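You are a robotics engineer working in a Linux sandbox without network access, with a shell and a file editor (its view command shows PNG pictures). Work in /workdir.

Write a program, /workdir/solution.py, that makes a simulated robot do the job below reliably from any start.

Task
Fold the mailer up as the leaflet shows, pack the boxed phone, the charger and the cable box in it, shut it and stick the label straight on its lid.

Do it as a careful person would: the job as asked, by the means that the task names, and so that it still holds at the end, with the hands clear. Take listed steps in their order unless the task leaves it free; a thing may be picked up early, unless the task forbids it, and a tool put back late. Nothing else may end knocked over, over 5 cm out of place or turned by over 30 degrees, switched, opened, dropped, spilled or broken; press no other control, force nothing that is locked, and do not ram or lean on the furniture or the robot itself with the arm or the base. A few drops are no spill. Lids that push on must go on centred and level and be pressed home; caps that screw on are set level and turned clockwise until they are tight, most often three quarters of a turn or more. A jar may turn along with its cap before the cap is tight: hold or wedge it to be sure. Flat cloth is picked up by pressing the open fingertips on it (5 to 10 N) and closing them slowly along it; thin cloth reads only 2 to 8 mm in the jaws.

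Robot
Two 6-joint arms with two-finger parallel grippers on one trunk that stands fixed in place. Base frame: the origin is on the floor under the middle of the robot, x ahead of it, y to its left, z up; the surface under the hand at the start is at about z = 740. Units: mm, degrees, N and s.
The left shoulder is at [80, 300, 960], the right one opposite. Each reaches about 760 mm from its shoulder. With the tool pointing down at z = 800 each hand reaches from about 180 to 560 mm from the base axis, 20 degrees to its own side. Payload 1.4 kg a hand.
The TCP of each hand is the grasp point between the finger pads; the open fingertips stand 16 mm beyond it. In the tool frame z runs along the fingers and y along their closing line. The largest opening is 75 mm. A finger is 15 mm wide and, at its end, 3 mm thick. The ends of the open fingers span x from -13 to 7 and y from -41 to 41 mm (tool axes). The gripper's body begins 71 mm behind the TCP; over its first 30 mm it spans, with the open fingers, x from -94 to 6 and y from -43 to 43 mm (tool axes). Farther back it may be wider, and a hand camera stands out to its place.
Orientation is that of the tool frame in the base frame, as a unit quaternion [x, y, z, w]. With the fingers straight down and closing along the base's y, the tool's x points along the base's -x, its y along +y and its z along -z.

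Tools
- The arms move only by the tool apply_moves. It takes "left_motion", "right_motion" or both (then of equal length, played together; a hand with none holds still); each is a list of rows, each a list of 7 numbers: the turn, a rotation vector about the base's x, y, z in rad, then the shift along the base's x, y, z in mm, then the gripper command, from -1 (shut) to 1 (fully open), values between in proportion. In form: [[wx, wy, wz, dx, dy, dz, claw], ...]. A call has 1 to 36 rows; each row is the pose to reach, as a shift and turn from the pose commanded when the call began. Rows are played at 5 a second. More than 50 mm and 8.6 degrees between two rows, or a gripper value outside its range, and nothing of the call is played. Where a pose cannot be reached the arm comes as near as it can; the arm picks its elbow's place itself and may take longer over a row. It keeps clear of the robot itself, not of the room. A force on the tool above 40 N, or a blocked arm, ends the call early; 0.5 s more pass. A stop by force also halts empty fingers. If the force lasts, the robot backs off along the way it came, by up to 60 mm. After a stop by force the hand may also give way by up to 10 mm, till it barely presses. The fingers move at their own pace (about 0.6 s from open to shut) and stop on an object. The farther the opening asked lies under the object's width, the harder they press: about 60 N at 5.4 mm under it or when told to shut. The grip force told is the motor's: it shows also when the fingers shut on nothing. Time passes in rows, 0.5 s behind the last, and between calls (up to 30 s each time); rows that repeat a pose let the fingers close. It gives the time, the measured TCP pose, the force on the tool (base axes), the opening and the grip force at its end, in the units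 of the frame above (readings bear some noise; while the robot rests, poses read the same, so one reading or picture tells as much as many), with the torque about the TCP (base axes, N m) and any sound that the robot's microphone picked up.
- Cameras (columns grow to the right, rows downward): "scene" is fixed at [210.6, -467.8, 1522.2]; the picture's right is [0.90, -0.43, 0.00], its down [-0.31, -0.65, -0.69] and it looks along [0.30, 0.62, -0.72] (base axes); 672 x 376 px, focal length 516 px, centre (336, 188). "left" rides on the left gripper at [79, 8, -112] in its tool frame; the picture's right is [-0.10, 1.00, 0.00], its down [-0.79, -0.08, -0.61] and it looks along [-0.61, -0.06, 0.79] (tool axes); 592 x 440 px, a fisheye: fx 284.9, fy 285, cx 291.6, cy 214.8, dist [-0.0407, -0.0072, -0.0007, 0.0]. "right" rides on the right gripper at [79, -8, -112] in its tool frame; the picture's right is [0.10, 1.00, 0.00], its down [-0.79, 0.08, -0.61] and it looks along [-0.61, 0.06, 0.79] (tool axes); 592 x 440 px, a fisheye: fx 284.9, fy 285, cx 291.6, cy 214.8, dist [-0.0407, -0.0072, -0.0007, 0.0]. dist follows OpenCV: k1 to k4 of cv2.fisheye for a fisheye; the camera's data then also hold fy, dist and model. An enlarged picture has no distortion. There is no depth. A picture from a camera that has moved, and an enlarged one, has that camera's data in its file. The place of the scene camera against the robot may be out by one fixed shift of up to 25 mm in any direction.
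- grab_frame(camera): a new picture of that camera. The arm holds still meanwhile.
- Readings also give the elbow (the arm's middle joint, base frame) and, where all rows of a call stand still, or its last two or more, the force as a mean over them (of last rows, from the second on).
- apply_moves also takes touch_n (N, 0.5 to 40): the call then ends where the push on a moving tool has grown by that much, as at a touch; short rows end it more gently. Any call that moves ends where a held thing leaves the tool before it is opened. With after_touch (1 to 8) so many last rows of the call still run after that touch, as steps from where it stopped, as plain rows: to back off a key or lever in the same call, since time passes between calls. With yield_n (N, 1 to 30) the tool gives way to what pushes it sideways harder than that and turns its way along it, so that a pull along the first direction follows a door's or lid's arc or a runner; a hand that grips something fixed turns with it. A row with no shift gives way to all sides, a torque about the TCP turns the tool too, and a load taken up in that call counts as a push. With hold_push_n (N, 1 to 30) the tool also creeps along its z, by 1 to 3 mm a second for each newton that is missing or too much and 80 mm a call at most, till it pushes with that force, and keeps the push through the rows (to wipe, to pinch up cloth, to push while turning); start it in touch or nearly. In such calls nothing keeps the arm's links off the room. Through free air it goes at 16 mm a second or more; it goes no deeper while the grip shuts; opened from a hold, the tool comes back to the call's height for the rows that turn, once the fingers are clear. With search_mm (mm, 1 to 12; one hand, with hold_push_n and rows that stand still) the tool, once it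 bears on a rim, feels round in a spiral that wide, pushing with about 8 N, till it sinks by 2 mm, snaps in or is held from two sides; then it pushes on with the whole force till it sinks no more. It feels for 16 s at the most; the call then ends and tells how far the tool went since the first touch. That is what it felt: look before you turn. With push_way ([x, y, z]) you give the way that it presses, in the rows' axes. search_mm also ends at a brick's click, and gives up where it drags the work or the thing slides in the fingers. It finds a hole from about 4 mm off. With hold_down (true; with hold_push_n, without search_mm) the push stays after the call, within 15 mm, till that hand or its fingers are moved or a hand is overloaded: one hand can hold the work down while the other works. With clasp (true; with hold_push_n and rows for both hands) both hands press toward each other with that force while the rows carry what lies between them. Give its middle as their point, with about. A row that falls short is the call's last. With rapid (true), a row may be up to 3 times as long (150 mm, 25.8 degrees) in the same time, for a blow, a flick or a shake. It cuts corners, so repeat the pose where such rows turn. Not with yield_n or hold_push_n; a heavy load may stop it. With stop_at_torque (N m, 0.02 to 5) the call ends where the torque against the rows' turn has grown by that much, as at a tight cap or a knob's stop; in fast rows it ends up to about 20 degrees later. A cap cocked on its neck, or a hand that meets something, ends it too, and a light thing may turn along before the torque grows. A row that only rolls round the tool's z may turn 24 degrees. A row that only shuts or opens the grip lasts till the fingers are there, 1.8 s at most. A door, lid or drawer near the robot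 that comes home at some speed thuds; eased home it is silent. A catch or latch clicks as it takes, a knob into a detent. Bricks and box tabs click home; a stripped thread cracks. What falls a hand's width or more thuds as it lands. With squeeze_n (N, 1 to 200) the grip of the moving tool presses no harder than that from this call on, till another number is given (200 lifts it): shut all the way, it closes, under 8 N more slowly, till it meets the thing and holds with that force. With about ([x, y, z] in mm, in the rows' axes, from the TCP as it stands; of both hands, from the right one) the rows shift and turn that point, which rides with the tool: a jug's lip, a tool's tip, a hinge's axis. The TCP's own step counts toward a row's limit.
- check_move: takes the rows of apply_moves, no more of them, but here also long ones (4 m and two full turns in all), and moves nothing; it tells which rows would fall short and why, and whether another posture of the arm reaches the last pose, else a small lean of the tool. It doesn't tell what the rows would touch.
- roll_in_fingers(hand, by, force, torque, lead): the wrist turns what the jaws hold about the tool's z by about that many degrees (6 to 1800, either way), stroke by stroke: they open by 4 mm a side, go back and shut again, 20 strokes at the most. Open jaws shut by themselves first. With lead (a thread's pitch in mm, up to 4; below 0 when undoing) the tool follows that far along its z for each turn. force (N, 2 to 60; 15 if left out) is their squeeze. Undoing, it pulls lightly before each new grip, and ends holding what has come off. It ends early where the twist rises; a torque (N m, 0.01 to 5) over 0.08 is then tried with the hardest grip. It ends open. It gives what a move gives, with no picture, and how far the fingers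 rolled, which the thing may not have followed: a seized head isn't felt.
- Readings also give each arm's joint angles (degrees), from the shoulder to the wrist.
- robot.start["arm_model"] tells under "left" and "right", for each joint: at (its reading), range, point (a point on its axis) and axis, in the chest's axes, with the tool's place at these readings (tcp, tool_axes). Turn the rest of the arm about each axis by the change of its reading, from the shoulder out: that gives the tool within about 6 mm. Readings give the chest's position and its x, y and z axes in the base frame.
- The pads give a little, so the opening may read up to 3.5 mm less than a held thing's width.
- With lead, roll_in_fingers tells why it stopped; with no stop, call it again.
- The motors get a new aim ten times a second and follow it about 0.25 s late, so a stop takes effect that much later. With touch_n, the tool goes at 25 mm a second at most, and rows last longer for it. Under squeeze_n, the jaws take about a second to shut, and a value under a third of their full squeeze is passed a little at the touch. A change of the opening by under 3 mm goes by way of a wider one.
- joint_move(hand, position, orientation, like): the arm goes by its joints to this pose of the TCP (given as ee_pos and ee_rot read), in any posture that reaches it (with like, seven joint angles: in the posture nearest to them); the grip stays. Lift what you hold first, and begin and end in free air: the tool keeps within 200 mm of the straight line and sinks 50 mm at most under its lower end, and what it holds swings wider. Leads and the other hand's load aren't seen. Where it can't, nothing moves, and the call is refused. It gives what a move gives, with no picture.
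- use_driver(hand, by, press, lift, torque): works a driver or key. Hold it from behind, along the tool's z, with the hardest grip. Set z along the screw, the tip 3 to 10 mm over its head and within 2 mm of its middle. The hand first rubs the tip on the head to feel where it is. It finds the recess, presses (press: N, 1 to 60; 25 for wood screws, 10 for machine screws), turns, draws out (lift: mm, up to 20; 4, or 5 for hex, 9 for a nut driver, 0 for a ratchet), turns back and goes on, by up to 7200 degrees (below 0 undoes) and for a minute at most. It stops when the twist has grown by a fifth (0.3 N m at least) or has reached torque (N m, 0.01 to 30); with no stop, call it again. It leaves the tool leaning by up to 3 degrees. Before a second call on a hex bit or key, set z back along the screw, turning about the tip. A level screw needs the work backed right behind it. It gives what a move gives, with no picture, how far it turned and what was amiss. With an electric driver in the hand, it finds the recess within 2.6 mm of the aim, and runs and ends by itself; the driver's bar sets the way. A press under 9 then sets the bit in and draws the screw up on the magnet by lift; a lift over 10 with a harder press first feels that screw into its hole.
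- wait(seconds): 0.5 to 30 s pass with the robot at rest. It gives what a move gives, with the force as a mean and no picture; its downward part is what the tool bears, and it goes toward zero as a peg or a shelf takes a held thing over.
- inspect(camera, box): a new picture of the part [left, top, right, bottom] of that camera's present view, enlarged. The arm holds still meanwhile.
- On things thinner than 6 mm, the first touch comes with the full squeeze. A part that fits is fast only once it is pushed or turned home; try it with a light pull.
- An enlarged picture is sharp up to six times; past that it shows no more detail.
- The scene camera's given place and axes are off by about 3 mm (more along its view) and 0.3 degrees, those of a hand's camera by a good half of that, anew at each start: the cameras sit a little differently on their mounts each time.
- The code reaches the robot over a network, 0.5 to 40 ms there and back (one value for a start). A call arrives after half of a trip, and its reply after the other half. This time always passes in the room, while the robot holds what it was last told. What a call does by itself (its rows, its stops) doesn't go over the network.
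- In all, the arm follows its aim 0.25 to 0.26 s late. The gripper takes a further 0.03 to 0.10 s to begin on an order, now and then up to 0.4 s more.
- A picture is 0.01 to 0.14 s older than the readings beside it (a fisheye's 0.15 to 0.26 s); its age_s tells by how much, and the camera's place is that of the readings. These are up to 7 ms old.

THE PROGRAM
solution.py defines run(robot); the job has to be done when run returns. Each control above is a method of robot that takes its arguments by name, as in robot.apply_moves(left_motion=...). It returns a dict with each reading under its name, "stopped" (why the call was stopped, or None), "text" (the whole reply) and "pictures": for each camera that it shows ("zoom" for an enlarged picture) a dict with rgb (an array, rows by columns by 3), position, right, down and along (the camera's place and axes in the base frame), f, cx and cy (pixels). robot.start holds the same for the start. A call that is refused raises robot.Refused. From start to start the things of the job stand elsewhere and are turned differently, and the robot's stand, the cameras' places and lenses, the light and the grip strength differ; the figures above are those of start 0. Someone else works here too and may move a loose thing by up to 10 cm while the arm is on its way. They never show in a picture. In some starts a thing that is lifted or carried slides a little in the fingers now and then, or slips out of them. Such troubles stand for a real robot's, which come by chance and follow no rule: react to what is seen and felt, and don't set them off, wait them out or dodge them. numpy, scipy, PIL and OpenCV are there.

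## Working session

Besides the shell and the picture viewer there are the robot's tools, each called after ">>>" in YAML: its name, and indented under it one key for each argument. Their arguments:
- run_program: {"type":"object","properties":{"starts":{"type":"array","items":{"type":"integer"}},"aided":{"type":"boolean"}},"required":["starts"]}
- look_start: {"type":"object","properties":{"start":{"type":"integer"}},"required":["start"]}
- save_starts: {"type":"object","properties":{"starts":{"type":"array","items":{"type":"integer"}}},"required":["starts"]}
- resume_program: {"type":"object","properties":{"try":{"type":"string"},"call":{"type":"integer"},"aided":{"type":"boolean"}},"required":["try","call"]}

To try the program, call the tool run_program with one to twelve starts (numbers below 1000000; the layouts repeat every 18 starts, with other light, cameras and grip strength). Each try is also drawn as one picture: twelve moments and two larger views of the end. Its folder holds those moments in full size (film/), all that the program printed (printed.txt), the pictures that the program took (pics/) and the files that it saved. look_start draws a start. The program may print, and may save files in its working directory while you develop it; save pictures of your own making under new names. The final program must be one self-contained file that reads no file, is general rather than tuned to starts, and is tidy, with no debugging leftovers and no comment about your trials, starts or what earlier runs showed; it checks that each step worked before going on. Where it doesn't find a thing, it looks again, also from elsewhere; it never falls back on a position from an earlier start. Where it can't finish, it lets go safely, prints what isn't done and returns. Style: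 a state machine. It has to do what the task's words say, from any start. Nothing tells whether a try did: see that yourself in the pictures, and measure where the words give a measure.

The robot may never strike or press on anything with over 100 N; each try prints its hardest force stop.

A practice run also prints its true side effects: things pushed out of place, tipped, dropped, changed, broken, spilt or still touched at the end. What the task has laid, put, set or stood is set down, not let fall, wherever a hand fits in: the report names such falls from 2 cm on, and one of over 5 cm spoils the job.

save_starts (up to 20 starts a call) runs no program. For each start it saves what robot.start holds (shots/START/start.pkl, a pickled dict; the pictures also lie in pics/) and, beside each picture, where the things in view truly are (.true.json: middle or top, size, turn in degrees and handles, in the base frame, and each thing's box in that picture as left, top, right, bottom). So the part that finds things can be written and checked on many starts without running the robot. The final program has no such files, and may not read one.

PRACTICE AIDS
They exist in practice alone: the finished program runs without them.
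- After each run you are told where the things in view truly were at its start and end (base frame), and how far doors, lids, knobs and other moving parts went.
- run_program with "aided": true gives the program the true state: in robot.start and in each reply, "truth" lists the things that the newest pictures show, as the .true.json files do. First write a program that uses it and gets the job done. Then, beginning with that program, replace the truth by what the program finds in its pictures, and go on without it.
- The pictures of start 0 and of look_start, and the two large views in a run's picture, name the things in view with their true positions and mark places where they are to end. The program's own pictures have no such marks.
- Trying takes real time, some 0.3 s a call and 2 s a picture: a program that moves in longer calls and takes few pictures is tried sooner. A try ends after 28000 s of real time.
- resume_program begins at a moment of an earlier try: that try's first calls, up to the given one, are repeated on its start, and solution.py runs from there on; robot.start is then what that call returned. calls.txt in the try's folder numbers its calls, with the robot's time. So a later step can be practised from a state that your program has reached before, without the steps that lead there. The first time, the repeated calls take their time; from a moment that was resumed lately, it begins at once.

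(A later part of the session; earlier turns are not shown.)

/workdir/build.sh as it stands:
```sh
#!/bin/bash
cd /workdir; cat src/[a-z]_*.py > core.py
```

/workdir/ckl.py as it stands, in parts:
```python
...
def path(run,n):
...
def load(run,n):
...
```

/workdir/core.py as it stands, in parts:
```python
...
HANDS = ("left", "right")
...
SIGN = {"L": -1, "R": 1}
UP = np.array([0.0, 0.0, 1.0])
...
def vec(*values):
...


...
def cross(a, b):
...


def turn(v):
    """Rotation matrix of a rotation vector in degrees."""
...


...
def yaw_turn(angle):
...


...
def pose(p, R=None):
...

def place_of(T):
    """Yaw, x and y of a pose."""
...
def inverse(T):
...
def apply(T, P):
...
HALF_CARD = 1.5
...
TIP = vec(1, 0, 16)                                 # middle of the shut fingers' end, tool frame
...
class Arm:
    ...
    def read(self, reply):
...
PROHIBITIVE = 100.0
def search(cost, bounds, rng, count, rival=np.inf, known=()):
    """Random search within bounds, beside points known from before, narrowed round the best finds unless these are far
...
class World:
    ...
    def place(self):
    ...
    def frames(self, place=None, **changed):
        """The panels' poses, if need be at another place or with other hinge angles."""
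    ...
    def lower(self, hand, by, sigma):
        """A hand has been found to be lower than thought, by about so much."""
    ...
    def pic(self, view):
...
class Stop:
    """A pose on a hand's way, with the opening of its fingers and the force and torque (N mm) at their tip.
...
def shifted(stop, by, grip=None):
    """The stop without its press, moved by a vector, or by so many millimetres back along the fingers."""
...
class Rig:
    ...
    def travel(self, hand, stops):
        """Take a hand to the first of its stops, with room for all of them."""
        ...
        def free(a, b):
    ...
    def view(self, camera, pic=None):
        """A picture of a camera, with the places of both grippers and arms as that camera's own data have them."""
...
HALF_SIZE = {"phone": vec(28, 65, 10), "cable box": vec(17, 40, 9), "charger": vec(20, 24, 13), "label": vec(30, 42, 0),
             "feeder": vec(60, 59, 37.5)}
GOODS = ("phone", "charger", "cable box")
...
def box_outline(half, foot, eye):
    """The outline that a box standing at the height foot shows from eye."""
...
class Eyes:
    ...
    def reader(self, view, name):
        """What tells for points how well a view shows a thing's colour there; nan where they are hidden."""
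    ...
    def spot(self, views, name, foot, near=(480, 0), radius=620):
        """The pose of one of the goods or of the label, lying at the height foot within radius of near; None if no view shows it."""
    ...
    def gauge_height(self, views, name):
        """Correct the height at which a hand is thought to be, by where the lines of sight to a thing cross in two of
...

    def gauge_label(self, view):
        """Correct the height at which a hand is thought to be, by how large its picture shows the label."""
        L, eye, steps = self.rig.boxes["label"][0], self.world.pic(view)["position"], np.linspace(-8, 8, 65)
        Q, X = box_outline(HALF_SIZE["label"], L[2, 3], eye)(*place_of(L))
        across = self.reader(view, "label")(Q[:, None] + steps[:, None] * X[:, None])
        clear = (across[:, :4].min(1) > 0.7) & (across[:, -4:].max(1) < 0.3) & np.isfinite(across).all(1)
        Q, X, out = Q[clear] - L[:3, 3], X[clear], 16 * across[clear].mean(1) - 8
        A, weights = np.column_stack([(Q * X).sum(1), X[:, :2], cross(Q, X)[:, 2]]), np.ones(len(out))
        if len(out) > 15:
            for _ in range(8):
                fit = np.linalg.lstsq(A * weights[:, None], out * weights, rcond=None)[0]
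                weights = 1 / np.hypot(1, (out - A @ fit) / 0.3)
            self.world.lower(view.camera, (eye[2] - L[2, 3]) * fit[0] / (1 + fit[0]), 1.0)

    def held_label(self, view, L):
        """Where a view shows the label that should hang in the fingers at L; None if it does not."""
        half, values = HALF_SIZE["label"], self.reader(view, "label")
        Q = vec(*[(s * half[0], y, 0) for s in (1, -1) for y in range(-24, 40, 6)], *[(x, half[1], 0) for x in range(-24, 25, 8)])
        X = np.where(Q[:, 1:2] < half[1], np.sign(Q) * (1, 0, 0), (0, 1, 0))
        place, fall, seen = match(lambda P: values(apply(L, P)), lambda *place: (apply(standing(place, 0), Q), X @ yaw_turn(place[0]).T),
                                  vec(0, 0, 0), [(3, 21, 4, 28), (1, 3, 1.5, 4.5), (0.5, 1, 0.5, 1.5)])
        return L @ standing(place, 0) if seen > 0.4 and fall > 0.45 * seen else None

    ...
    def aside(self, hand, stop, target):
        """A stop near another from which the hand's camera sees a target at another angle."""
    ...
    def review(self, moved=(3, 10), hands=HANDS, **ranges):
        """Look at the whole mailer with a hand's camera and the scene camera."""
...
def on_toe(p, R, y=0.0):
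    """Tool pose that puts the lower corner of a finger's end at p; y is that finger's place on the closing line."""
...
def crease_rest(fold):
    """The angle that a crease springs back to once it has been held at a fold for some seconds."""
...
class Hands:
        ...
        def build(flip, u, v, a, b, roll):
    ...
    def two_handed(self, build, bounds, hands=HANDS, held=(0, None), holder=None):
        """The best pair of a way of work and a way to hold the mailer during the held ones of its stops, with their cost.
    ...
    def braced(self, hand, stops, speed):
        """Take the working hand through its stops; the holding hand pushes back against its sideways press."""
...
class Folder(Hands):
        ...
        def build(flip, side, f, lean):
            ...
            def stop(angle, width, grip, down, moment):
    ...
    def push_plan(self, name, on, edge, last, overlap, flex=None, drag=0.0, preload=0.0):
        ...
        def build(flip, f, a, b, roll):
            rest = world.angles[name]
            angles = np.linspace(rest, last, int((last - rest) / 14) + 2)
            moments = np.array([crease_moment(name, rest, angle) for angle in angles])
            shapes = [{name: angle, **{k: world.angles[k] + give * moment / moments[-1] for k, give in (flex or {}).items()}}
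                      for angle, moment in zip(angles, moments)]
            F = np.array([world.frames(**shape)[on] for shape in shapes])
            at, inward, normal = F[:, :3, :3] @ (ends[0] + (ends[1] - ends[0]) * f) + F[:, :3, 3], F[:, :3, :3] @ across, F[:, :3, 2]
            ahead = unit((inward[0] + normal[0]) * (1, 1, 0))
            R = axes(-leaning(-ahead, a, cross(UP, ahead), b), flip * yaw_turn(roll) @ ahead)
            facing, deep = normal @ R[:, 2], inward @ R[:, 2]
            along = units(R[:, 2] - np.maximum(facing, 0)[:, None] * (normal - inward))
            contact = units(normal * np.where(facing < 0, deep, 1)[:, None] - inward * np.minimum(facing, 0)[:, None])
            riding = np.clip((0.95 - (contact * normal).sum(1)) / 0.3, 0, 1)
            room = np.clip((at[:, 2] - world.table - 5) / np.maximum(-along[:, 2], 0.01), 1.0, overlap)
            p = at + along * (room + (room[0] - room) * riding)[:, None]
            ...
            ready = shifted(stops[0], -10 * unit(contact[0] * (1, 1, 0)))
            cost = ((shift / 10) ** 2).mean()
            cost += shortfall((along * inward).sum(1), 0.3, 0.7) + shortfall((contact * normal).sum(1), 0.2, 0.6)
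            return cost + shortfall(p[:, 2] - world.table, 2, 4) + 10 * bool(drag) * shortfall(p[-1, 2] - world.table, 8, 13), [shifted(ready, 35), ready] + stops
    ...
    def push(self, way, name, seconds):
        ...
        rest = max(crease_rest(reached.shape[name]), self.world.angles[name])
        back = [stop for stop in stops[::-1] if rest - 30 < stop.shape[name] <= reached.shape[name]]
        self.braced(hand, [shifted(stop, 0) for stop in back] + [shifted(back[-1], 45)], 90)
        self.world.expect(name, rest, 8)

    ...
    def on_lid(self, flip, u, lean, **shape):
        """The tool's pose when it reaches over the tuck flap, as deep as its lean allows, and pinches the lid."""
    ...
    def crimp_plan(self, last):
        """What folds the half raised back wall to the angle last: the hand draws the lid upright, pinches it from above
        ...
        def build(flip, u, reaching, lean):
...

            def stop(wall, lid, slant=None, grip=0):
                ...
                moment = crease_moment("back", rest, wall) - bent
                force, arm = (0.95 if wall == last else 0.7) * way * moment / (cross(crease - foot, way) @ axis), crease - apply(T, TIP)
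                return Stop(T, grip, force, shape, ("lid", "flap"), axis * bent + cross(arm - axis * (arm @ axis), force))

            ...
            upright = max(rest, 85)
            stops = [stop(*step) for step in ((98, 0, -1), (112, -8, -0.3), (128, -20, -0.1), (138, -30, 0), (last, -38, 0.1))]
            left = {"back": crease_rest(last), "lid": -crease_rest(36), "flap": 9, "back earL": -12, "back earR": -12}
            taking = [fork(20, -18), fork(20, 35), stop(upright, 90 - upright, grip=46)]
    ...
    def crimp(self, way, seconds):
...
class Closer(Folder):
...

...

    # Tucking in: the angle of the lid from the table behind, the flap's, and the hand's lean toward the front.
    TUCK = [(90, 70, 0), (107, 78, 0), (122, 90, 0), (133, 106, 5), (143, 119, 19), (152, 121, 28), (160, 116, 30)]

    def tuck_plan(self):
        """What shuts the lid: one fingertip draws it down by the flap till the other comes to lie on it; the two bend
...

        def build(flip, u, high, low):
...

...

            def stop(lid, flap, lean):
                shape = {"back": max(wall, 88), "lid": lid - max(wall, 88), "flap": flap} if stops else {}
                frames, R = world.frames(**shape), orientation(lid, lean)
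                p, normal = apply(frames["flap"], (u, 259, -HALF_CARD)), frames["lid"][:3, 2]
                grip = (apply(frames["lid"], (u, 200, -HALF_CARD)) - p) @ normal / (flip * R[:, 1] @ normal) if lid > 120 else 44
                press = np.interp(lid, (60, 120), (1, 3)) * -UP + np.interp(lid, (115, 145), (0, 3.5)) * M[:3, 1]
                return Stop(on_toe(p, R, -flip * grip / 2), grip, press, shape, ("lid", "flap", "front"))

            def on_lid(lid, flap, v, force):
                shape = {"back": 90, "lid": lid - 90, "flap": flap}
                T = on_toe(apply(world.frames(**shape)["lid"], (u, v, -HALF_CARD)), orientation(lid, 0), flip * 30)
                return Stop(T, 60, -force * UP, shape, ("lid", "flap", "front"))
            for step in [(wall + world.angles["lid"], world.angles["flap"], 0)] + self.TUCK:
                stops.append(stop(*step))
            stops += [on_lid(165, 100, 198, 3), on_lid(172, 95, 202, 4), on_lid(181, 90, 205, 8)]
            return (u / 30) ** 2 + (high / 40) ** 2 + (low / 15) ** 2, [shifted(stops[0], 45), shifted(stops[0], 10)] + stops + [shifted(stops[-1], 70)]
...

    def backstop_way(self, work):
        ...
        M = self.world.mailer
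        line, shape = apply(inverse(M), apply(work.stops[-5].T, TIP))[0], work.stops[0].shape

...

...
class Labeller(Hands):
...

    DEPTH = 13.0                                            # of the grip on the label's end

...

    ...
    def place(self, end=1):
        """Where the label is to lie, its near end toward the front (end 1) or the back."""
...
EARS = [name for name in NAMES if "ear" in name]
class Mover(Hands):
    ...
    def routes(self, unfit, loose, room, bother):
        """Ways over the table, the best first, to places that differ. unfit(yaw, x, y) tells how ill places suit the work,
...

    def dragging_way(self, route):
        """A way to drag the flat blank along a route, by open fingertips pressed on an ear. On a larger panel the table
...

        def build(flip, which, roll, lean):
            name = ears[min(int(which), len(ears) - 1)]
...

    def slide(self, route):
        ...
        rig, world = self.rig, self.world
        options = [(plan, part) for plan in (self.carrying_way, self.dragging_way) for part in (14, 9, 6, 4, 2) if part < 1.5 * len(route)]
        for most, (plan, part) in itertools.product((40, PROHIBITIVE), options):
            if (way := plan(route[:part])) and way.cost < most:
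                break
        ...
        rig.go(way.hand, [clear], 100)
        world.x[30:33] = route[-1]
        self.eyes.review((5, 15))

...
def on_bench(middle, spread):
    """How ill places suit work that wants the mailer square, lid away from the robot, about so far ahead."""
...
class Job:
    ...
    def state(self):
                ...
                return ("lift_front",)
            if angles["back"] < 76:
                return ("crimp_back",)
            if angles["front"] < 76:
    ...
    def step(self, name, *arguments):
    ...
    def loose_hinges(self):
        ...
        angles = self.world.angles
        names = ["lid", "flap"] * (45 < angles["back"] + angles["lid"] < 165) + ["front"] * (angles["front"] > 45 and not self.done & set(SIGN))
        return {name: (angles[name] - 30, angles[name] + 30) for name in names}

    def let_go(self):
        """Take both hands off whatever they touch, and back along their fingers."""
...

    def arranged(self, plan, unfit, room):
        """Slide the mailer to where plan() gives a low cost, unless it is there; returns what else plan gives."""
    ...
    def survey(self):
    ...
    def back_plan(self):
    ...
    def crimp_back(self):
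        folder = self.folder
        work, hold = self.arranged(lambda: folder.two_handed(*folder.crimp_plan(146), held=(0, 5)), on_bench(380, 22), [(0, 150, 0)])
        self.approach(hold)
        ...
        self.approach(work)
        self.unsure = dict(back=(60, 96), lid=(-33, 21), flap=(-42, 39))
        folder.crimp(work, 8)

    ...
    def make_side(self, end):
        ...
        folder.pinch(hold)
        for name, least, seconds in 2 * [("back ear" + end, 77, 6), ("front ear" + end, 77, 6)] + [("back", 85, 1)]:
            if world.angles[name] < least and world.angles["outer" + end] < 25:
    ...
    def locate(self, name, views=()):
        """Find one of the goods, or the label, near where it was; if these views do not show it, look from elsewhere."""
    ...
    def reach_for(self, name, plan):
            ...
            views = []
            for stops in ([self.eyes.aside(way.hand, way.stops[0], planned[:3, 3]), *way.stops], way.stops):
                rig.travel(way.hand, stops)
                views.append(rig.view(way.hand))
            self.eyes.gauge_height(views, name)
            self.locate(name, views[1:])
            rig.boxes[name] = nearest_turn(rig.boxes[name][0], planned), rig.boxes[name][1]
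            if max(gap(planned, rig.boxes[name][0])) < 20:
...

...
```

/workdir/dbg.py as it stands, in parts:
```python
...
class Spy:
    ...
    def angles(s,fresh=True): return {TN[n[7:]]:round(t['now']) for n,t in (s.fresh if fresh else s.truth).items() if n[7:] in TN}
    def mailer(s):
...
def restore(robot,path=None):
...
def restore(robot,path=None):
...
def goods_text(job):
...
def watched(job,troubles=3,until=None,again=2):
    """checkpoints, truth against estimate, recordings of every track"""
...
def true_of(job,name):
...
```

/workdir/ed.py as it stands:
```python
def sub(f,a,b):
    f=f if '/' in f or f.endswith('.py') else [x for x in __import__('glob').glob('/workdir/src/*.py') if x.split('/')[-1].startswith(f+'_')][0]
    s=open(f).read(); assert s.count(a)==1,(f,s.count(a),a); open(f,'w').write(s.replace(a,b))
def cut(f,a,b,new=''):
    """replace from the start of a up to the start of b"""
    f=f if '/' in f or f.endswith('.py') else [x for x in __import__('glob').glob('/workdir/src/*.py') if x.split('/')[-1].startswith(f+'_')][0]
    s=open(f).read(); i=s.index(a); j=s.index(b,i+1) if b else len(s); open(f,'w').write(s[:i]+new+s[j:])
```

```bash
cd /workdir && export OMP_NUM_THREADS=1; for s in 0 1 3 5 6 9 10 11 13 15 16 17; do n=$(grep -n '===== raise_back' runs/091_start$s/log.txt | head -1 | cut -d: -f1); echo -n "$s $(grep -m1 '^raise_back' runs/091_start$s/out.txt | cut -d' ' -f2-5) :: "; sed -n "$n,\$p" runs/091_start$s/log.txt | grep 'braced<drive' | head -7 | python -c "
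import sys,re
print(' '.join('/'.join(dict(re.findall(r'(\w+)=(-?\d+)',l)).get(k,'0') for k in ('back','lid','flap')) for l in sys.stdin))"; done; cat > t_rb.py <<'P'
from ckl import *
import re
for s in (9,5,0,11,16,10):
    n=int(re.search(r'CK(\d+)',[l for l in open(f'runs/091_start{s}/out.txt') if l.startswith('lift_flap')][-1])[1])
    job=load(f'091_start{s}',n); w=job.world
    m=re.search(r' m(-?\d+),(-?\d+),(-?\d+)',[l for l in open(f'runs/091_start{s}/out.txt') if l.startswith('raise_back')][0]); w.x[30:33]=[float(x) for x in m.groups()]
    c,work,hold=job.back_plan(); M=inverse(w.mailer)
    print(s,work.hand,round(work.cost),'finger dir',(M[:3,:3]@work.stops[2].T[:3,2]).round(2),'toolx',(M[:3,:3]@work.stops[2].T[:3,0]).round(2),[(M[:3,:3]@st.press)[1:].round(1).tolist() for st in work.stops[2:6]])
P
python t_rb.py; ./lg.sh 091_start6 338 352 'outer|top|inner|beR|feR' | cut -c1-170;  ./lg.sh 091_start6 396 404 'outer|top|inner|beR|feR' | cut -c1-170; ./lg.sh 091_start0 379 387 'outer|top|inner|beR|feR' | cut -c1-170
```

```text
0 back=66 flap=26 m-76,269,54 d[1 :: 0/0/26 10/10/37 21/14/42 33/14/39 50/14/36 64/13/35 81/12/32
1 flap=27 m54,508,-68 d[-2 -2 :: 0/0/27 0/0/27 0/0/27 0/0/27 0/0/27 0/0/27 0/0/27
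3 back=65 flap=30 m-133,318,61 d[-0 :: 0/0/25 10/9/38 20/14/41 35/14/41 49/14/38 62/13/38 0/12/36
5 back=63 lid=5 flap=30 m-35,408,-101 :: 0/0/23 8/8/38 18/14/43 31/15/45 45/16/45 62/16/38 76/15/35
6 back=66 flap=28 m-62,324,48 d[0 :: 0/0/23 9/9/39 20/14/42 33/14/41 46/14/42 61/14/42 80/12/35
9 flap=29 lid=12 back=6 m27,395,19 :: 0/0/29 10/8/41 18/13/46 23/20/50 23/22/50 27/40/46 6/12/0
10 back=67 flap=22 m-119,326,-2 d[-0 :: 0/0/20 8/9/34 18/15/35 31/15/36 47/14/34 63/13/31 80/11/28
11 flap=29 back=64 m109,538,124 d[0 :: 0/0/23 9/9/41 20/13/42 33/14/40 48/14/40 61/13/40 76/12/38
13 back=66 flap=31 m-153,451,-38 d[-1 :: 0/0/31 10/9/41 21/14/44 35/14/42 49/14/40 63/13/40 79/12/38
15 back=64 flap=30 m-127,322,-8 d[-1 :: 0/0/25 9/9/39 21/14/41 34/14/41 47/14/41 62/13/39 0/12/37
16 back=67 flap=23 m-170,448,229 d[-0 :: 0/0/22 11/10/31 22/14/35 36/14/36 51/14/32 64/13/31 79/12/30
17 back=66 flap=25 m-115,271,5 d[1 :: 0/0/23 9/10/37 19/14/40 33/15/40 47/15/37 62/14/35 0/12/31
9 left 1 finger dir [ 0.  -0.1 -1. ] toolx [-0.8 -0.6  0. ] [[-4.5, 0.5], [-3.6, 0.7], [-2.9, 0.0], [-2.5, -0.3]]
5 left 1 finger dir [ 0.4 -0.2 -0.9] toolx [-0.9 -0.1 -0.4] [[-4.4, 1.1], [-2.9, 0.8], [-2.6, 0.3], [-2.4, -0.1]]
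0 left 2 finger dir [ 0.5 -0.1 -0.8] toolx [-0.9 -0.1 -0.5] [[-4.4, 0.7], [-3.4, 0.7], [-2.7, 0.1], [-2.4, -0.2]]
11 left 1 finger dir [-0.4 -0.2 -0.9] toolx [ 0.9 -0.3 -0.4] [[-4.4, 1.1], [-2.9, 0.8], [-2.6, 0.2], [-2.4, -0.1]]
16 right 2 finger dir [-0.8 -0.3 -0.6] toolx [ 0.5 -0.8 -0.3] [[-2.2, 1.3], [-1.7, 0.7], [-2.2, 0.5], [-2.3, -0.1]]
10 right 3 finger dir [-0.6 -0.1 -0.8] toolx [-0.  -1.   0.2] [[-4.4, 0.8], [-3.5, 0.9], [-2.6, 0.2], [-2.3, -0.1]]
track 340  322/430 d[1 1 2] feR:81!67
track 342  244/292 d[1 -1 3] feR:81!67
343 roll L[-59 -59 41] e[-8 2 -1] felt[3 1 -3] o3/50 innerL=100 topL=80 outerL=90 398  30 -93  12
344 roll R[194 -30 26] e[6 0 -2] felt[-3 1 -2] innerL=100 topL=80 outerL=90 feR=68 399  33 -92  12
345 roll L[-44 -58 31] e[-2 3 1] felt[1 0 -12] o3/50 innerR=12 topR=14 innerL=100 topL=80 outerL=90 outerR=16 feR=68 399  23 -93  0
346 braced R[177 -28 64] e[3 2 -3] felt[-1 0 1] innerR=13 topR=36 innerL=100 topL=80 outerL=90 outerR=17 feR=69 399  23 -93  0
347 braced R[144 -25 94] e[-4 5 5] felt[0 0 -1] innerL=100 topL=80 outerL=90 feR=69 topR=24 outerR=2 399  23 -93  0
348 braced R[118 -25 103] e[-4 5 3] felt[-1 0 -1] innerL=100 topL=80 outerL=90 feR=69 beR=80 399  23 -93  0
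349 braced R[94 -27 105] e[-4 3 3] felt[0 0 0] innerL=100 topL=80 outerL=90 feR=69 beR=80 outerR=2 399  23 -93  0
350 braced R[81 -28 97] e[-4 2 1 ] felt[0 0 -1] o10/0 innerL=100 topL=80 outerL=90 feR=69 beR=80 outerR=2 399  23 -93  0
351 braced R[85 -28 79] e[1 0 -2 ] felt[0 0 -1] o41/0 feR=69 innerL=100 topL=80 outerL=90 beR=80 outerR=2 399  23 -93  0
352 braced R[94 -36 54] e[7 -10 -11] felt[0 0 1] o56/0 feR=69 innerL=100 topL=80 outerL=90 outerR=2 beR=80 topR=24 399  23 -93  0
track 399  196/271 d[-0 2 -1] topR:59!24
400 roll L[-62 -61 42] e[-8 1 -1] felt[3 1 -4] o3/50 innerL=100 topL=80 outerL=90 topR=24 373  52 -92  11
401 roll R[187 -9 30] e[-1 3 2] felt[1 0 1] topR=24 innerL=100 topL=80 outerL=90 outerR=2 feR=84 373  52 -93  12
402 roll L[-44 -62 32] e[1 0 1] felt[0 1 -12] o3/50 innerR=4 topR=34 innerL=100 topL=80 outerL=90 outerR=11 feR=84 371  41 -93  0
403 braced R[174 -7 69] e[0 5 2] felt[-2 1 -1] innerR=6 topR=44 innerL=100 topL=80 outerL=90 outerR=18 feR=84 371  41 -93  0
404 braced R[144 -7 96] e[-4 5 6] felt[0 0 -1] innerL=100 topL=80 outerL=90 feR=84 topR=24 371  41 -93  0
track 382  244/299 d[2 0 4]
383 roll L[-60 -56 40] e[-8 -3 -3] felt[2 0 -2] o2/60 innerL=99 topL=80 outerL=90 feR=86 356  107 -86  12
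384 roll R[188 -16 28] e[0 2 0] felt[0 0 0] innerL=99 topL=80 outerL=90 feR=86 355  106 -87  13
385 roll L[-41 -54 30] e[1 -1 -1] felt[0 0 -9] o2/60 innerR=8 topR=9 innerL=99 topL=80 outerL=90 outerR=23 feR=86 356  96 -87  0
386 braced R[174 -13 69] e[0 4 2] felt[-1 0 0] innerR=7 topR=8 innerL=99 topL=80 outerL=90 outerR=40 feR=86 356  96 -87  0
387 braced R[147 -15 91] e[-1 3 2] felt[0 0 0] innerR=7 topR=8 innerL=99 topL=80 outerL=90 outerR=58 feR=86 356  96 -87  0
```

```bash
cd /workdir && export OMP_NUM_THREADS=1; ./lg.sh 091_start6 308 341 'beR|feR|front|back' | cut -c1-130; python - <<'P'
import re,glob
for f in sorted(glob.glob('runs/091*/log.txt')):
    out=[];cur=None
    for l in open(f):
        t=l.split()
        if t[0]=='track' and re.search(r'[fb]e[LR]:',l) and cur: out.append('['+' '.join(re.findall(r'[fb]e[LR]:\S+',l))+']'); 
        if not t[0].isdigit(): continue
        a={k:int(v) for k,v in re.findall(r'([fb]e[LR])=(-?\d+)',l)}
        if t[2].startswith('braced<drive'):
            for k,v in a.items():
                if v>60 and (cur is None or v>cur[1]) and v>92: cur=[k,v,0]
        elif t[2].startswith('braced<push') and cur: out.append(f'{cur[0]}{cur[1]}>{a.get(cur[0])}'); cur=None
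    print(f[5:16],*out)
P
```

```text
309 braced R[137 6 57] e[-2 1 1] felt[2 -1 3] front=86 feR=-3 beR=80 400  22 -92  0
track 312  337/434 d[1 2 1]
track 314  145/187 d[1 1 3]
315 push R[123 -69 32] e[0 0 -1] felt[0 0 0] front=86 400  22 -92  0
316 braced R[123 -58 34] e[-3 0 1] felt[1 1 0] feR=16 front=86 beR=80 400  22 -92  0
317 braced R[126 -52 31] e[-2 -1 0] felt[0 2 -1] feR=25 front=86 beR=80 401  22 -92  0
318 braced R[125 -39 31] e[-2 2 1 ] felt[-1 2 -1] feR=43 front=86 beR=80 401  22 -92  0
319 braced L[-42 -60 31] e[0 2 0] felt[1 0 -11] o3/49 R[122 -31 30] e[-1 -1 0] felt[-1 1 -1] feR=54 front=86 beR=80 401  22 -92  0
320 braced R[116 -24 29] e[0 -3 0] felt[-1 1 -1] feR=65 front=86 beR=80 401  22 -92  0
321 braced R[107 -16 30] e[-2 -2 0] felt[-1 1 0] feR=80 front=86 beR=80 401  22 -92  0
322 braced R[98 -10 30] e[0 -1 0] felt[-1 1 -1] feR=92 beR=80 front=86 401  22 -92  0
323 braced R[86 -3 32] e[0 4 1] felt[-2 0 -1] feR=97 beR=80 front=86 401  22 -92  0
324 braced R[70 -7 34] e[-2 2 2] felt[-2 0 -1] feR=113 beR=80 front=86 401  22 -92  0
325 braced R[58 -13 34] e[-1 0 0] felt[-1 0 -1] feR=127 front=86 beR=80 back=83 401  22 -92  0
326 braced R[47 -21 34] e[-1 -1 -1 ] felt[0 0 0] feR=142 front=86 beR=80 back=83 401  22 -92  0
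328 braced R[148 -33 58] e[-1 1 0] felt[1 -1 2] front=86 feR=67 beR=80 400  22 -92  0
track 331  364/460 d[0 0 2] feR:80!67
track 333  143/191 d[1 2 2] feR:80!67
334 push R[92 78 41] e[2 2 2] felt[-1 1 -1] beR=80 front=86 back=83 401  21 -92  0
335 braced R[90 70 38] e[1 2 -2 ] felt[0 -1 0] beR=80 front=86 feR=67 401  21 -92  0
337 braced R[116 52 65] e[-1 0 0] felt[1 -1 1] front=86 beR=80 feR=67 401  21 -92  0
track 340  322/430 d[1 1 2] feR:81!67
track 342  244/292 d[1 -1 3] feR:81!67
091_start0/ beL147>88 feL150>88 beR148>87 feR142>66 feR145>86
091_start1/ beR151>89 feR150>88
091_start10 beR149>88 feR145>68 feR146>87
091_start11
091_start13 beL148>88 feL141>83
091_start15 beL161>96 feL149>88 beL96>96 beR145>86 feR141>67 feR144>85
091_start16
091_start17 beR147>85 feR147>86 beL147>87 feL145>68 feL148>88
091_start3/ beR148>88 feR148>87
091_start5/ beR149>88 feR150>88 beL145>86 feL138>81
091_start6/ beL148>88 feL144>85 beR140>80 feR142>67
091_start9/
```

```bash
cd /workdir && export OMP_NUM_THREADS=1 && cat > e2.py <<'P'
from ed import *
cut('z','''        names = ["lid", "flap"] * (45''','''    def let_go''','''        free = {"front": angles["front"] > 45 and not self.done & set(SIGN)} | dict.fromkeys(("lid", "flap"), 45 < angles["back"] + angles["lid"] < 165)
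        return {name: (angles[name] - 30, angles[name] + 30) for name in free if free[name]}

''')
sub('z','''            if angles["back"] < 76:
''','''            if angles["back"] < (84 if self.tries["crimp_back",] < 2 else 77):
''')
sub('z','''        folder = self.folder
        work, hold = self.arranged(lambda: folder.two_handed(*folder.crimp_plan(146), held=(0, 5))''','''        folder, fold = self.folder, 154 if self.world.angles["back"] < 75 else 158
        work, hold = self.arranged(lambda: folder.two_handed(*folder.crimp_plan(fold), held=(0, 5))''')
sub('z','back=(60, 96), lid=(-33, 21)','back=(60, 102), lid=(-36, 21)')
sub('z','folder.crimp(work, 8)','folder.crimp(work, 10)')
sub('z','[("back", 85, 1)]','[("back", 85, 3)]')
sub('g','(138, -30, 0), (last, -38, 0.1))]','(141, -33, 0), (last, 108 - last, 0.12))]')
sub('g','(0.95 if wall == last else 0.7)','(1.05 if wall == last else 0.7)')
sub('g','''left = {"back": crease_rest(last), "lid": -crease_rest(36),''','''left = {"back": crease_rest(last - 4), "lid": -crease_rest(41),''')
sub('g','''        back = [stop for stop in stops[::-1] if rest - 30 < stop.shape[name] <= reached.shape[name]]
        self.braced(hand, [shifted(stop, 0) for stop in back] + [shifted(back[-1], 45)], 90)
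''','''        back = [reached] + [stop for stop in stops[::-1] if rest + 8 < stop.shape[name] < reached.shape[name]]
        self.braced(hand, [shifted(stop, 0) for stop in back] + [shifted(back[-1], 55)], 70)
''')
sub('g','''            cost = ((shift / 10) ** 2).mean()
''','''            cost = ((shift / 10) ** 2).mean() + bool(flex) * (max(22 - a, 0) / 7) ** 2
''')
# label
sub('z','''            for stops in ([self.eyes.aside(way.hand, way.stops[0], planned[:3, 3]), *way.stops], way.stops):
                rig.travel(way.hand, stops)
                views.append(rig.view(way.hand))
            self.eyes.gauge_height(views, name)
            self.locate(name, views[1:])
''','''            for first in [self.eyes.aside(way.hand, way.stops[0], planned[:3, 3])] * (name in GOODS) + way.stops[:1]:
                rig.travel(way.hand, [first, *way.stops])
                views.append(rig.view(way.hand))
            if name in GOODS:
                self.eyes.gauge_height(views, name)
            else:
                self.eyes.gauge_label(views[0])
            self.locate(name, views[-1:])
''')
cut('f','''    def gauge_label''','''    def held_label''','''    def gauge_label(self, view):
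        """Correct the height at which a hand is thought to be, by how large its picture shows the label."""
        L, half, steps = self.rig.boxes["label"][0], HALF_SIZE["label"], np.linspace(-8, 8, 65)
        for share in (0.75, 0.75):
            if (L := self.spot([view], "label", L[2, 3], L[:2, 3], 60)) is None:
                return
            eye = self.world.pic(view)["position"]
            Q, X = box_outline(half, L[2, 3], eye)(*place_of(L))
            across = self.reader(view, "label")(Q[:, None] + steps[:, None] * X[:, None])
            clear = (across[:, :4].min(1) > 0.7) & (across[:, -4:].max(1) < 0.3) & np.isfinite(across).all(1)
            if clear.sum() < 16:
                return
            Q, X, beyond, weights = Q[clear] - L[:3, 3], X[clear], 16 * across[clear].mean(1) - 8, np.ones(clear.sum())
            A = np.column_stack([(Q * X).sum(1), X[:, :2], cross(Q, X)[:, 2]])
            for _ in range(8):
                fit = np.linalg.lstsq(A * weights[:, None], beyond * weights, rcond=None)[0]
                weights = 1 / np.hypot(1, (beyond - A @ fit) / 0.3)
            self.world.lower(view.camera, share * (eye[2] - L[2, 3]) * fit[0] / (1 + fit[0]), 1.0)

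''')
sub('j','DEPTH = 13.0 ','DEPTH = 12.0 ')
# tuck
cut('i','''    # Tucking in''','''    def tuck_plan''','''    # Tucking in: the angle of the lid from the table behind, the flap's, the hand's lean toward the front, the fingertip's
    # v on the flap, the press down and toward the back.
    TUCK = [(90, 70, 0, 259, 2, 0), (107, 78, 0, 259, 2.5, 0), (122, 90, 0, 259, 3, 0.8), (133, 106, 5, 259, 3, 2), (143, 119, 19, 259, 3, 2.6),
            (152, 121, 28, 259, 3, 2.6), (160, 116, 30, 259, 3.5, 2.2), (165, 108, 17, 251, 4, 1.5)]

    def tucking(self):
        """The steps of tucking in. A lid that is far forward already no longer resists; there the flap is bent first."""
        lid, flap = self.world.angles["back"] + self.world.angles["lid"], self.world.angles["flap"]
        first = [(lid, flap, 0, 259, 0.5 * (lid < 105), 0)]
        if lid < 105:
            return first + self.TUCK
        bending = [(lid + 2, 80, 0, 259, 0, 2.5), (lid + 3, 98, 10, 259, 0, 4), (lid + 4, 114, 19, 259, 0.5, 4)]
        return 3 * first + bending + [(*step[:4], step[4] * (step[0] - lid) / (175 - lid), step[5]) for step in self.TUCK if step[0] > lid + 8]

''')
sub('i','''            def stop(lid, flap, lean):
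                shape = {"back": max(wall, 88)''','''            def stop(lid, flap, lean, v, down, back):
                shape = {"back": max(wall, 88)''')
sub('i','(u, 259, -HALF_CARD)','(u, v, -HALF_CARD)')
sub('i','''                press = np.interp(lid, (60, 120), (1, 3)) * -UP + np.interp(lid, (115, 145), (0, 3.5)) * M[:3, 1]
                return Stop(on_toe(p, R, -flip * grip / 2), grip, press, shape''','''                return Stop(on_toe(p, R, -flip * grip / 2), grip, back * M[:3, 1] - down * UP, shape''')
sub('i','''for step in [(wall + world.angles["lid"], world.angles["flap"], 0)] + self.TUCK:''','''for step in self.tucking():''')
sub('i','on_lid(165, 100, 198, 3), on_lid(172, 95, 202, 4)','on_lid(170, 97, 192, 4), on_lid(176, 92, 200, 5)')
sub('i','work.stops[-5].T','work.stops[-6].T')
# sliding
cut('k','''    def dragging_way''','''        def build(flip, which, roll, lean)''','''    def shoving_way(self, route):
        """A way to drag the mailer by its base, without the route's turn."""
        return self.dragging_way(route[0] + (route - route[0]) * (0, 1, 1), ["base"]) if np.ptp(route[:, 1:], axis=0).any() else None

    def dragging_way(self, route, panels=EARS):
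        """A way to drag the flat blank along a route, by open fingertips pressed on an ear. On a larger panel the table
        would keep it from turning. The fingers lead by what they slip."""
        world = self.world
        route = route[0] + (route - route[0]) * (1.15, 1, 1)
        ears = [name for name in panels if world.frames()[name][2, 2] > 0.99]

''')
sub('k','''        options = [(plan, part) for plan in (self.carrying_way, self.dragging_way) for part in (14, 9, 6, 4, 2) if part < 1.5 * len(route)]
        for most, (plan, part) in itertools.product((40, PROHIBITIVE), options):
''','''        turning, parts = (self.carrying_way, self.dragging_way), [part for part in (14, 9, 6, 4, 2) if part < 1.5 * len(route)]
        options = [(40, plan) for plan in turning] + [(PROHIBITIVE, plan) for plan in (*turning, self.shoving_way)]
        for (most, plan), part in itertools.product(options, parts):
''')
sub('k','''        world.x[30:33] = route[-1]
        self.eyes.review''','''        world.x[30:33] = (world.place[0], *route[-1, 1:]) if plan == self.shoving_way else route[-1]
        self.eyes.review''')
P
python e2.py && ./build.sh && cat >> dbg.py <<'P'
def label_test(robot):
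    real=sys.stdout; sys.stdout=open('out.txt','w',buffering=1)
    try:
        job,_=restore(robot); watched(job,9); rig=job.rig; lb=job.labeller; w=job.world
        job.survey(); job.done|={'L','R',*GOODS}
        lb.place=lambda end=1: w.mailer@pose(vec(0,0,HALF_CARD),yaw_turn(90-90*end))
        job.arranged=lambda plan,unfit,room: None
        take=lb.take
        def taken(way):
            print(' take',way.hand,round(way.cost),len(way.stops),way.stops[-1].key,true_of(job,'label'),'seen',place_of(rig.boxes['label'][0]).round(),rig.robot.n); take(way); rig.view(way.hand); print(' taken',rig.arms[way.hand].opening,true_of(job,'label'))
        lb.take=taken
        for _ in range(2):
            if 'label laid' not in job.done: job.step('stick_label')
        if 'label laid' in job.done: job.step('smooth_label'); job.eyes.review(); print(goods_text(job),true_of(job,'label'))
    except Exception:
        import traceback; print(traceback.format_exc()[-900:])
    sys.stdout=real; print(open('out.txt').read().splitlines()[-1][:60])
P
cat > solution.py <<'P'
import sys; sys.path.insert(0,'/workdir')
from dbg import *
def run(robot):
    label_test(robot)
P
cat > t_a.py <<'P'
from ckl import *
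job=load('091_start16',152); m=job.mover; w=job.world
r=next(m.routes(on_bench(380,22),GOODS,[(0,150,0)],5)); print(r[[0,-1]]); way=m.shoving_way(r); print(way.hand,way.cost)
for n in (555,584):
    job=load('091_start0',n); f=job.folder; c,work,hold=f.two_handed(*f.tuck_plan(),HANDS,(4,None),f.backstop_way); M=inverse(job.world.mailer)
    print(round(c),work.hand,[(apply(M,apply(s.T,TIP))[1:].round().tolist(),round(s.grip)) for s in work.stops])
for s,n in ((0,156),(1,208),(5,125)):
    import re
    n=int(re.search(r'CK(\d+)',[l for l in open(f'runs/091_start{s}/out.txt') if l.startswith('lift_front')][-1])[1])
    job=load(f'091_start{s}',n); f=job.folder
    for last in (146,154,158):
        c,work,hold=f.two_handed(*f.crimp_plan(last),held=(0,5)); print(s,job.world.place.round(),last,round(c),work and work.stops[7].press.round(),end=' | ')
    print()
P
python t_a.py; python t_gl.py 2>&1 | cut -c1-200
```

```text
[[-100.3  413.6   86.8]
 [-100.3  413.6   86.8]]
656 (True, [-113.8, 336.9, -414.3], np.float64(-0.9)) (True, [-113.8, 336.1, -414.5], np.float64(-0.1)) (True, [-113.8, 335.9, -414.2], np.float64(-0.0))
659 (True, [-115.5, 350.5, -417.6], np.float64(-5.0)) (True, [-115.5, 344.5, -416.6], np.float64(-0.1)) (True, [-115.5, 344.5, -416.2], np.float64(0.0))
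661 (True, [-114.8, 348.1, -414.6], np.float64(-1.4)) (True, [-114.8, 344.8, -413.5], np.float64(-0.1)) (True, [-114.8, 345.0, -413.5], np.float64(0.0))
663 (True, [-115.5, 346.2, -416.9], np.float64(-1.2)) (True, [-115.5, 344.2, -416.6], np.float64(-0.1)) (True, [-115.5, 344.2, -416.6], np.float64(0.0))
665 (True, [-115.2, 348.2, -414.9], np.float64(-0.6)) (True, [-115.2, 346.6, -414.6], np.float64(0.0)) (True, [-115.2, 346.6, -414.6], np.float64(0.0))
667 (True, [-114.8, 347.9, -416.2], np.float64(-2.6)) (True, [-114.8, 343.8, -415.2], np.float64(-0.0)) (True, [-114.8, 343.8, -415.2], np.float64(0.0))
669 (True, [-114.5, 348.9, -413.9], np.float64(-1.3)) (True, [-114.8, 345.7, -413.5], np.float64(-0.1)) (True, [-114.0, 345.7, -413.2], np.float64(-0.0))Traceback (most recent call last):
  File "/workdir/t_a.py", line 3, in <module>
    r=next(m.routes(on_bench(380,22),GOODS,[(0,150,0)],5)); print(r[[0,-1]]); way=m.shoving_way(r); print(way.hand,way.cost)
                                                                                                          ^^^^^^^^
AttributeError: 'NoneType' object has no attribute 'hand'
```

```bash
cd /workdir && export OMP_NUM_THREADS=1 && sed -i 's/^r=next(m.routes.*5)); print/r=np.linspace(w.place,(-90,384,57),3); print/' t_a.py && python t_a.py
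```

```text
[[-100.3  413.6   86.8]
 [ -90.   384.    57. ]]
left 0.4444825710744598
6 left [([104.0, 231.0], 44), ([104.0, 201.0], 44), ([104.0, 192.0], 44), ([53.0, 186.0], 44), ([18.0, 167.0], 44), ([-7.0, 140.0], 38), ([-14.0, 117.0], 40), ([-19.0, 102.0], 35), ([-24.0, 89.0], 34), ([-27.0, 76.0], 39), ([-27.0, 72.0], 44), ([-46.0, 74.0], 60), ([-56.0, 66.0], 60), ([-61.0, 59.0], 60), ([-61.0, 129.0], 60)]
2 left [([-41.0, 159.0], 46), ([-41.0, 124.0], 46), ([-41.0, 114.0], 46), ([-41.0, 114.0], 46), ([-41.0, 114.0], 46), ([-32.0, 100.0], 56), ([-30.0, 97.0], 47), ([-27.0, 94.0], 39), ([-31.0, 76.0], 39), ([-32.0, 72.0], 44), ([-46.0, 74.0], 60), ([-56.0, 66.0], 60), ([-61.0, 59.0], 60), ([-61.0, 129.0], 60)]
0 [-95. 360.  71.] 146 6 [  3.  -0. -25.] | 0 [-95. 360.  71.] 154 4 [  3.  -0. -25.] | 0 [-95. 360.  71.] 158 3 [  3.  -0. -24.] | Traceback (most recent call last):
  File "/workdir/t_a.py", line 10, in <module>
    job=load(f'091_start{s}',n); f=job.folder
  File "/workdir/ckl.py", line 12, in load
    f,s=path(run,n); st,n,truth,start=pickle.load(open(f,'rb'))
        ~~~~^^^^^^^
  File "/workdir/ckl.py", line 5, in path
    d=glob.glob(f'/workdir/runs/{run}*')[0]; t=float([l for l in open(d+'/calls.txt') if l.startswith(f'{n} ')][0].split()[1]); s=int(d.split('start')[1])
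                                                     ~~~~~~~~~~~~~~~~~~~~~~~~~~~~~~~~~~~~~~~~~~~~~~~~~~~~~~~~~~^^^
IndexError: list index out of range
```

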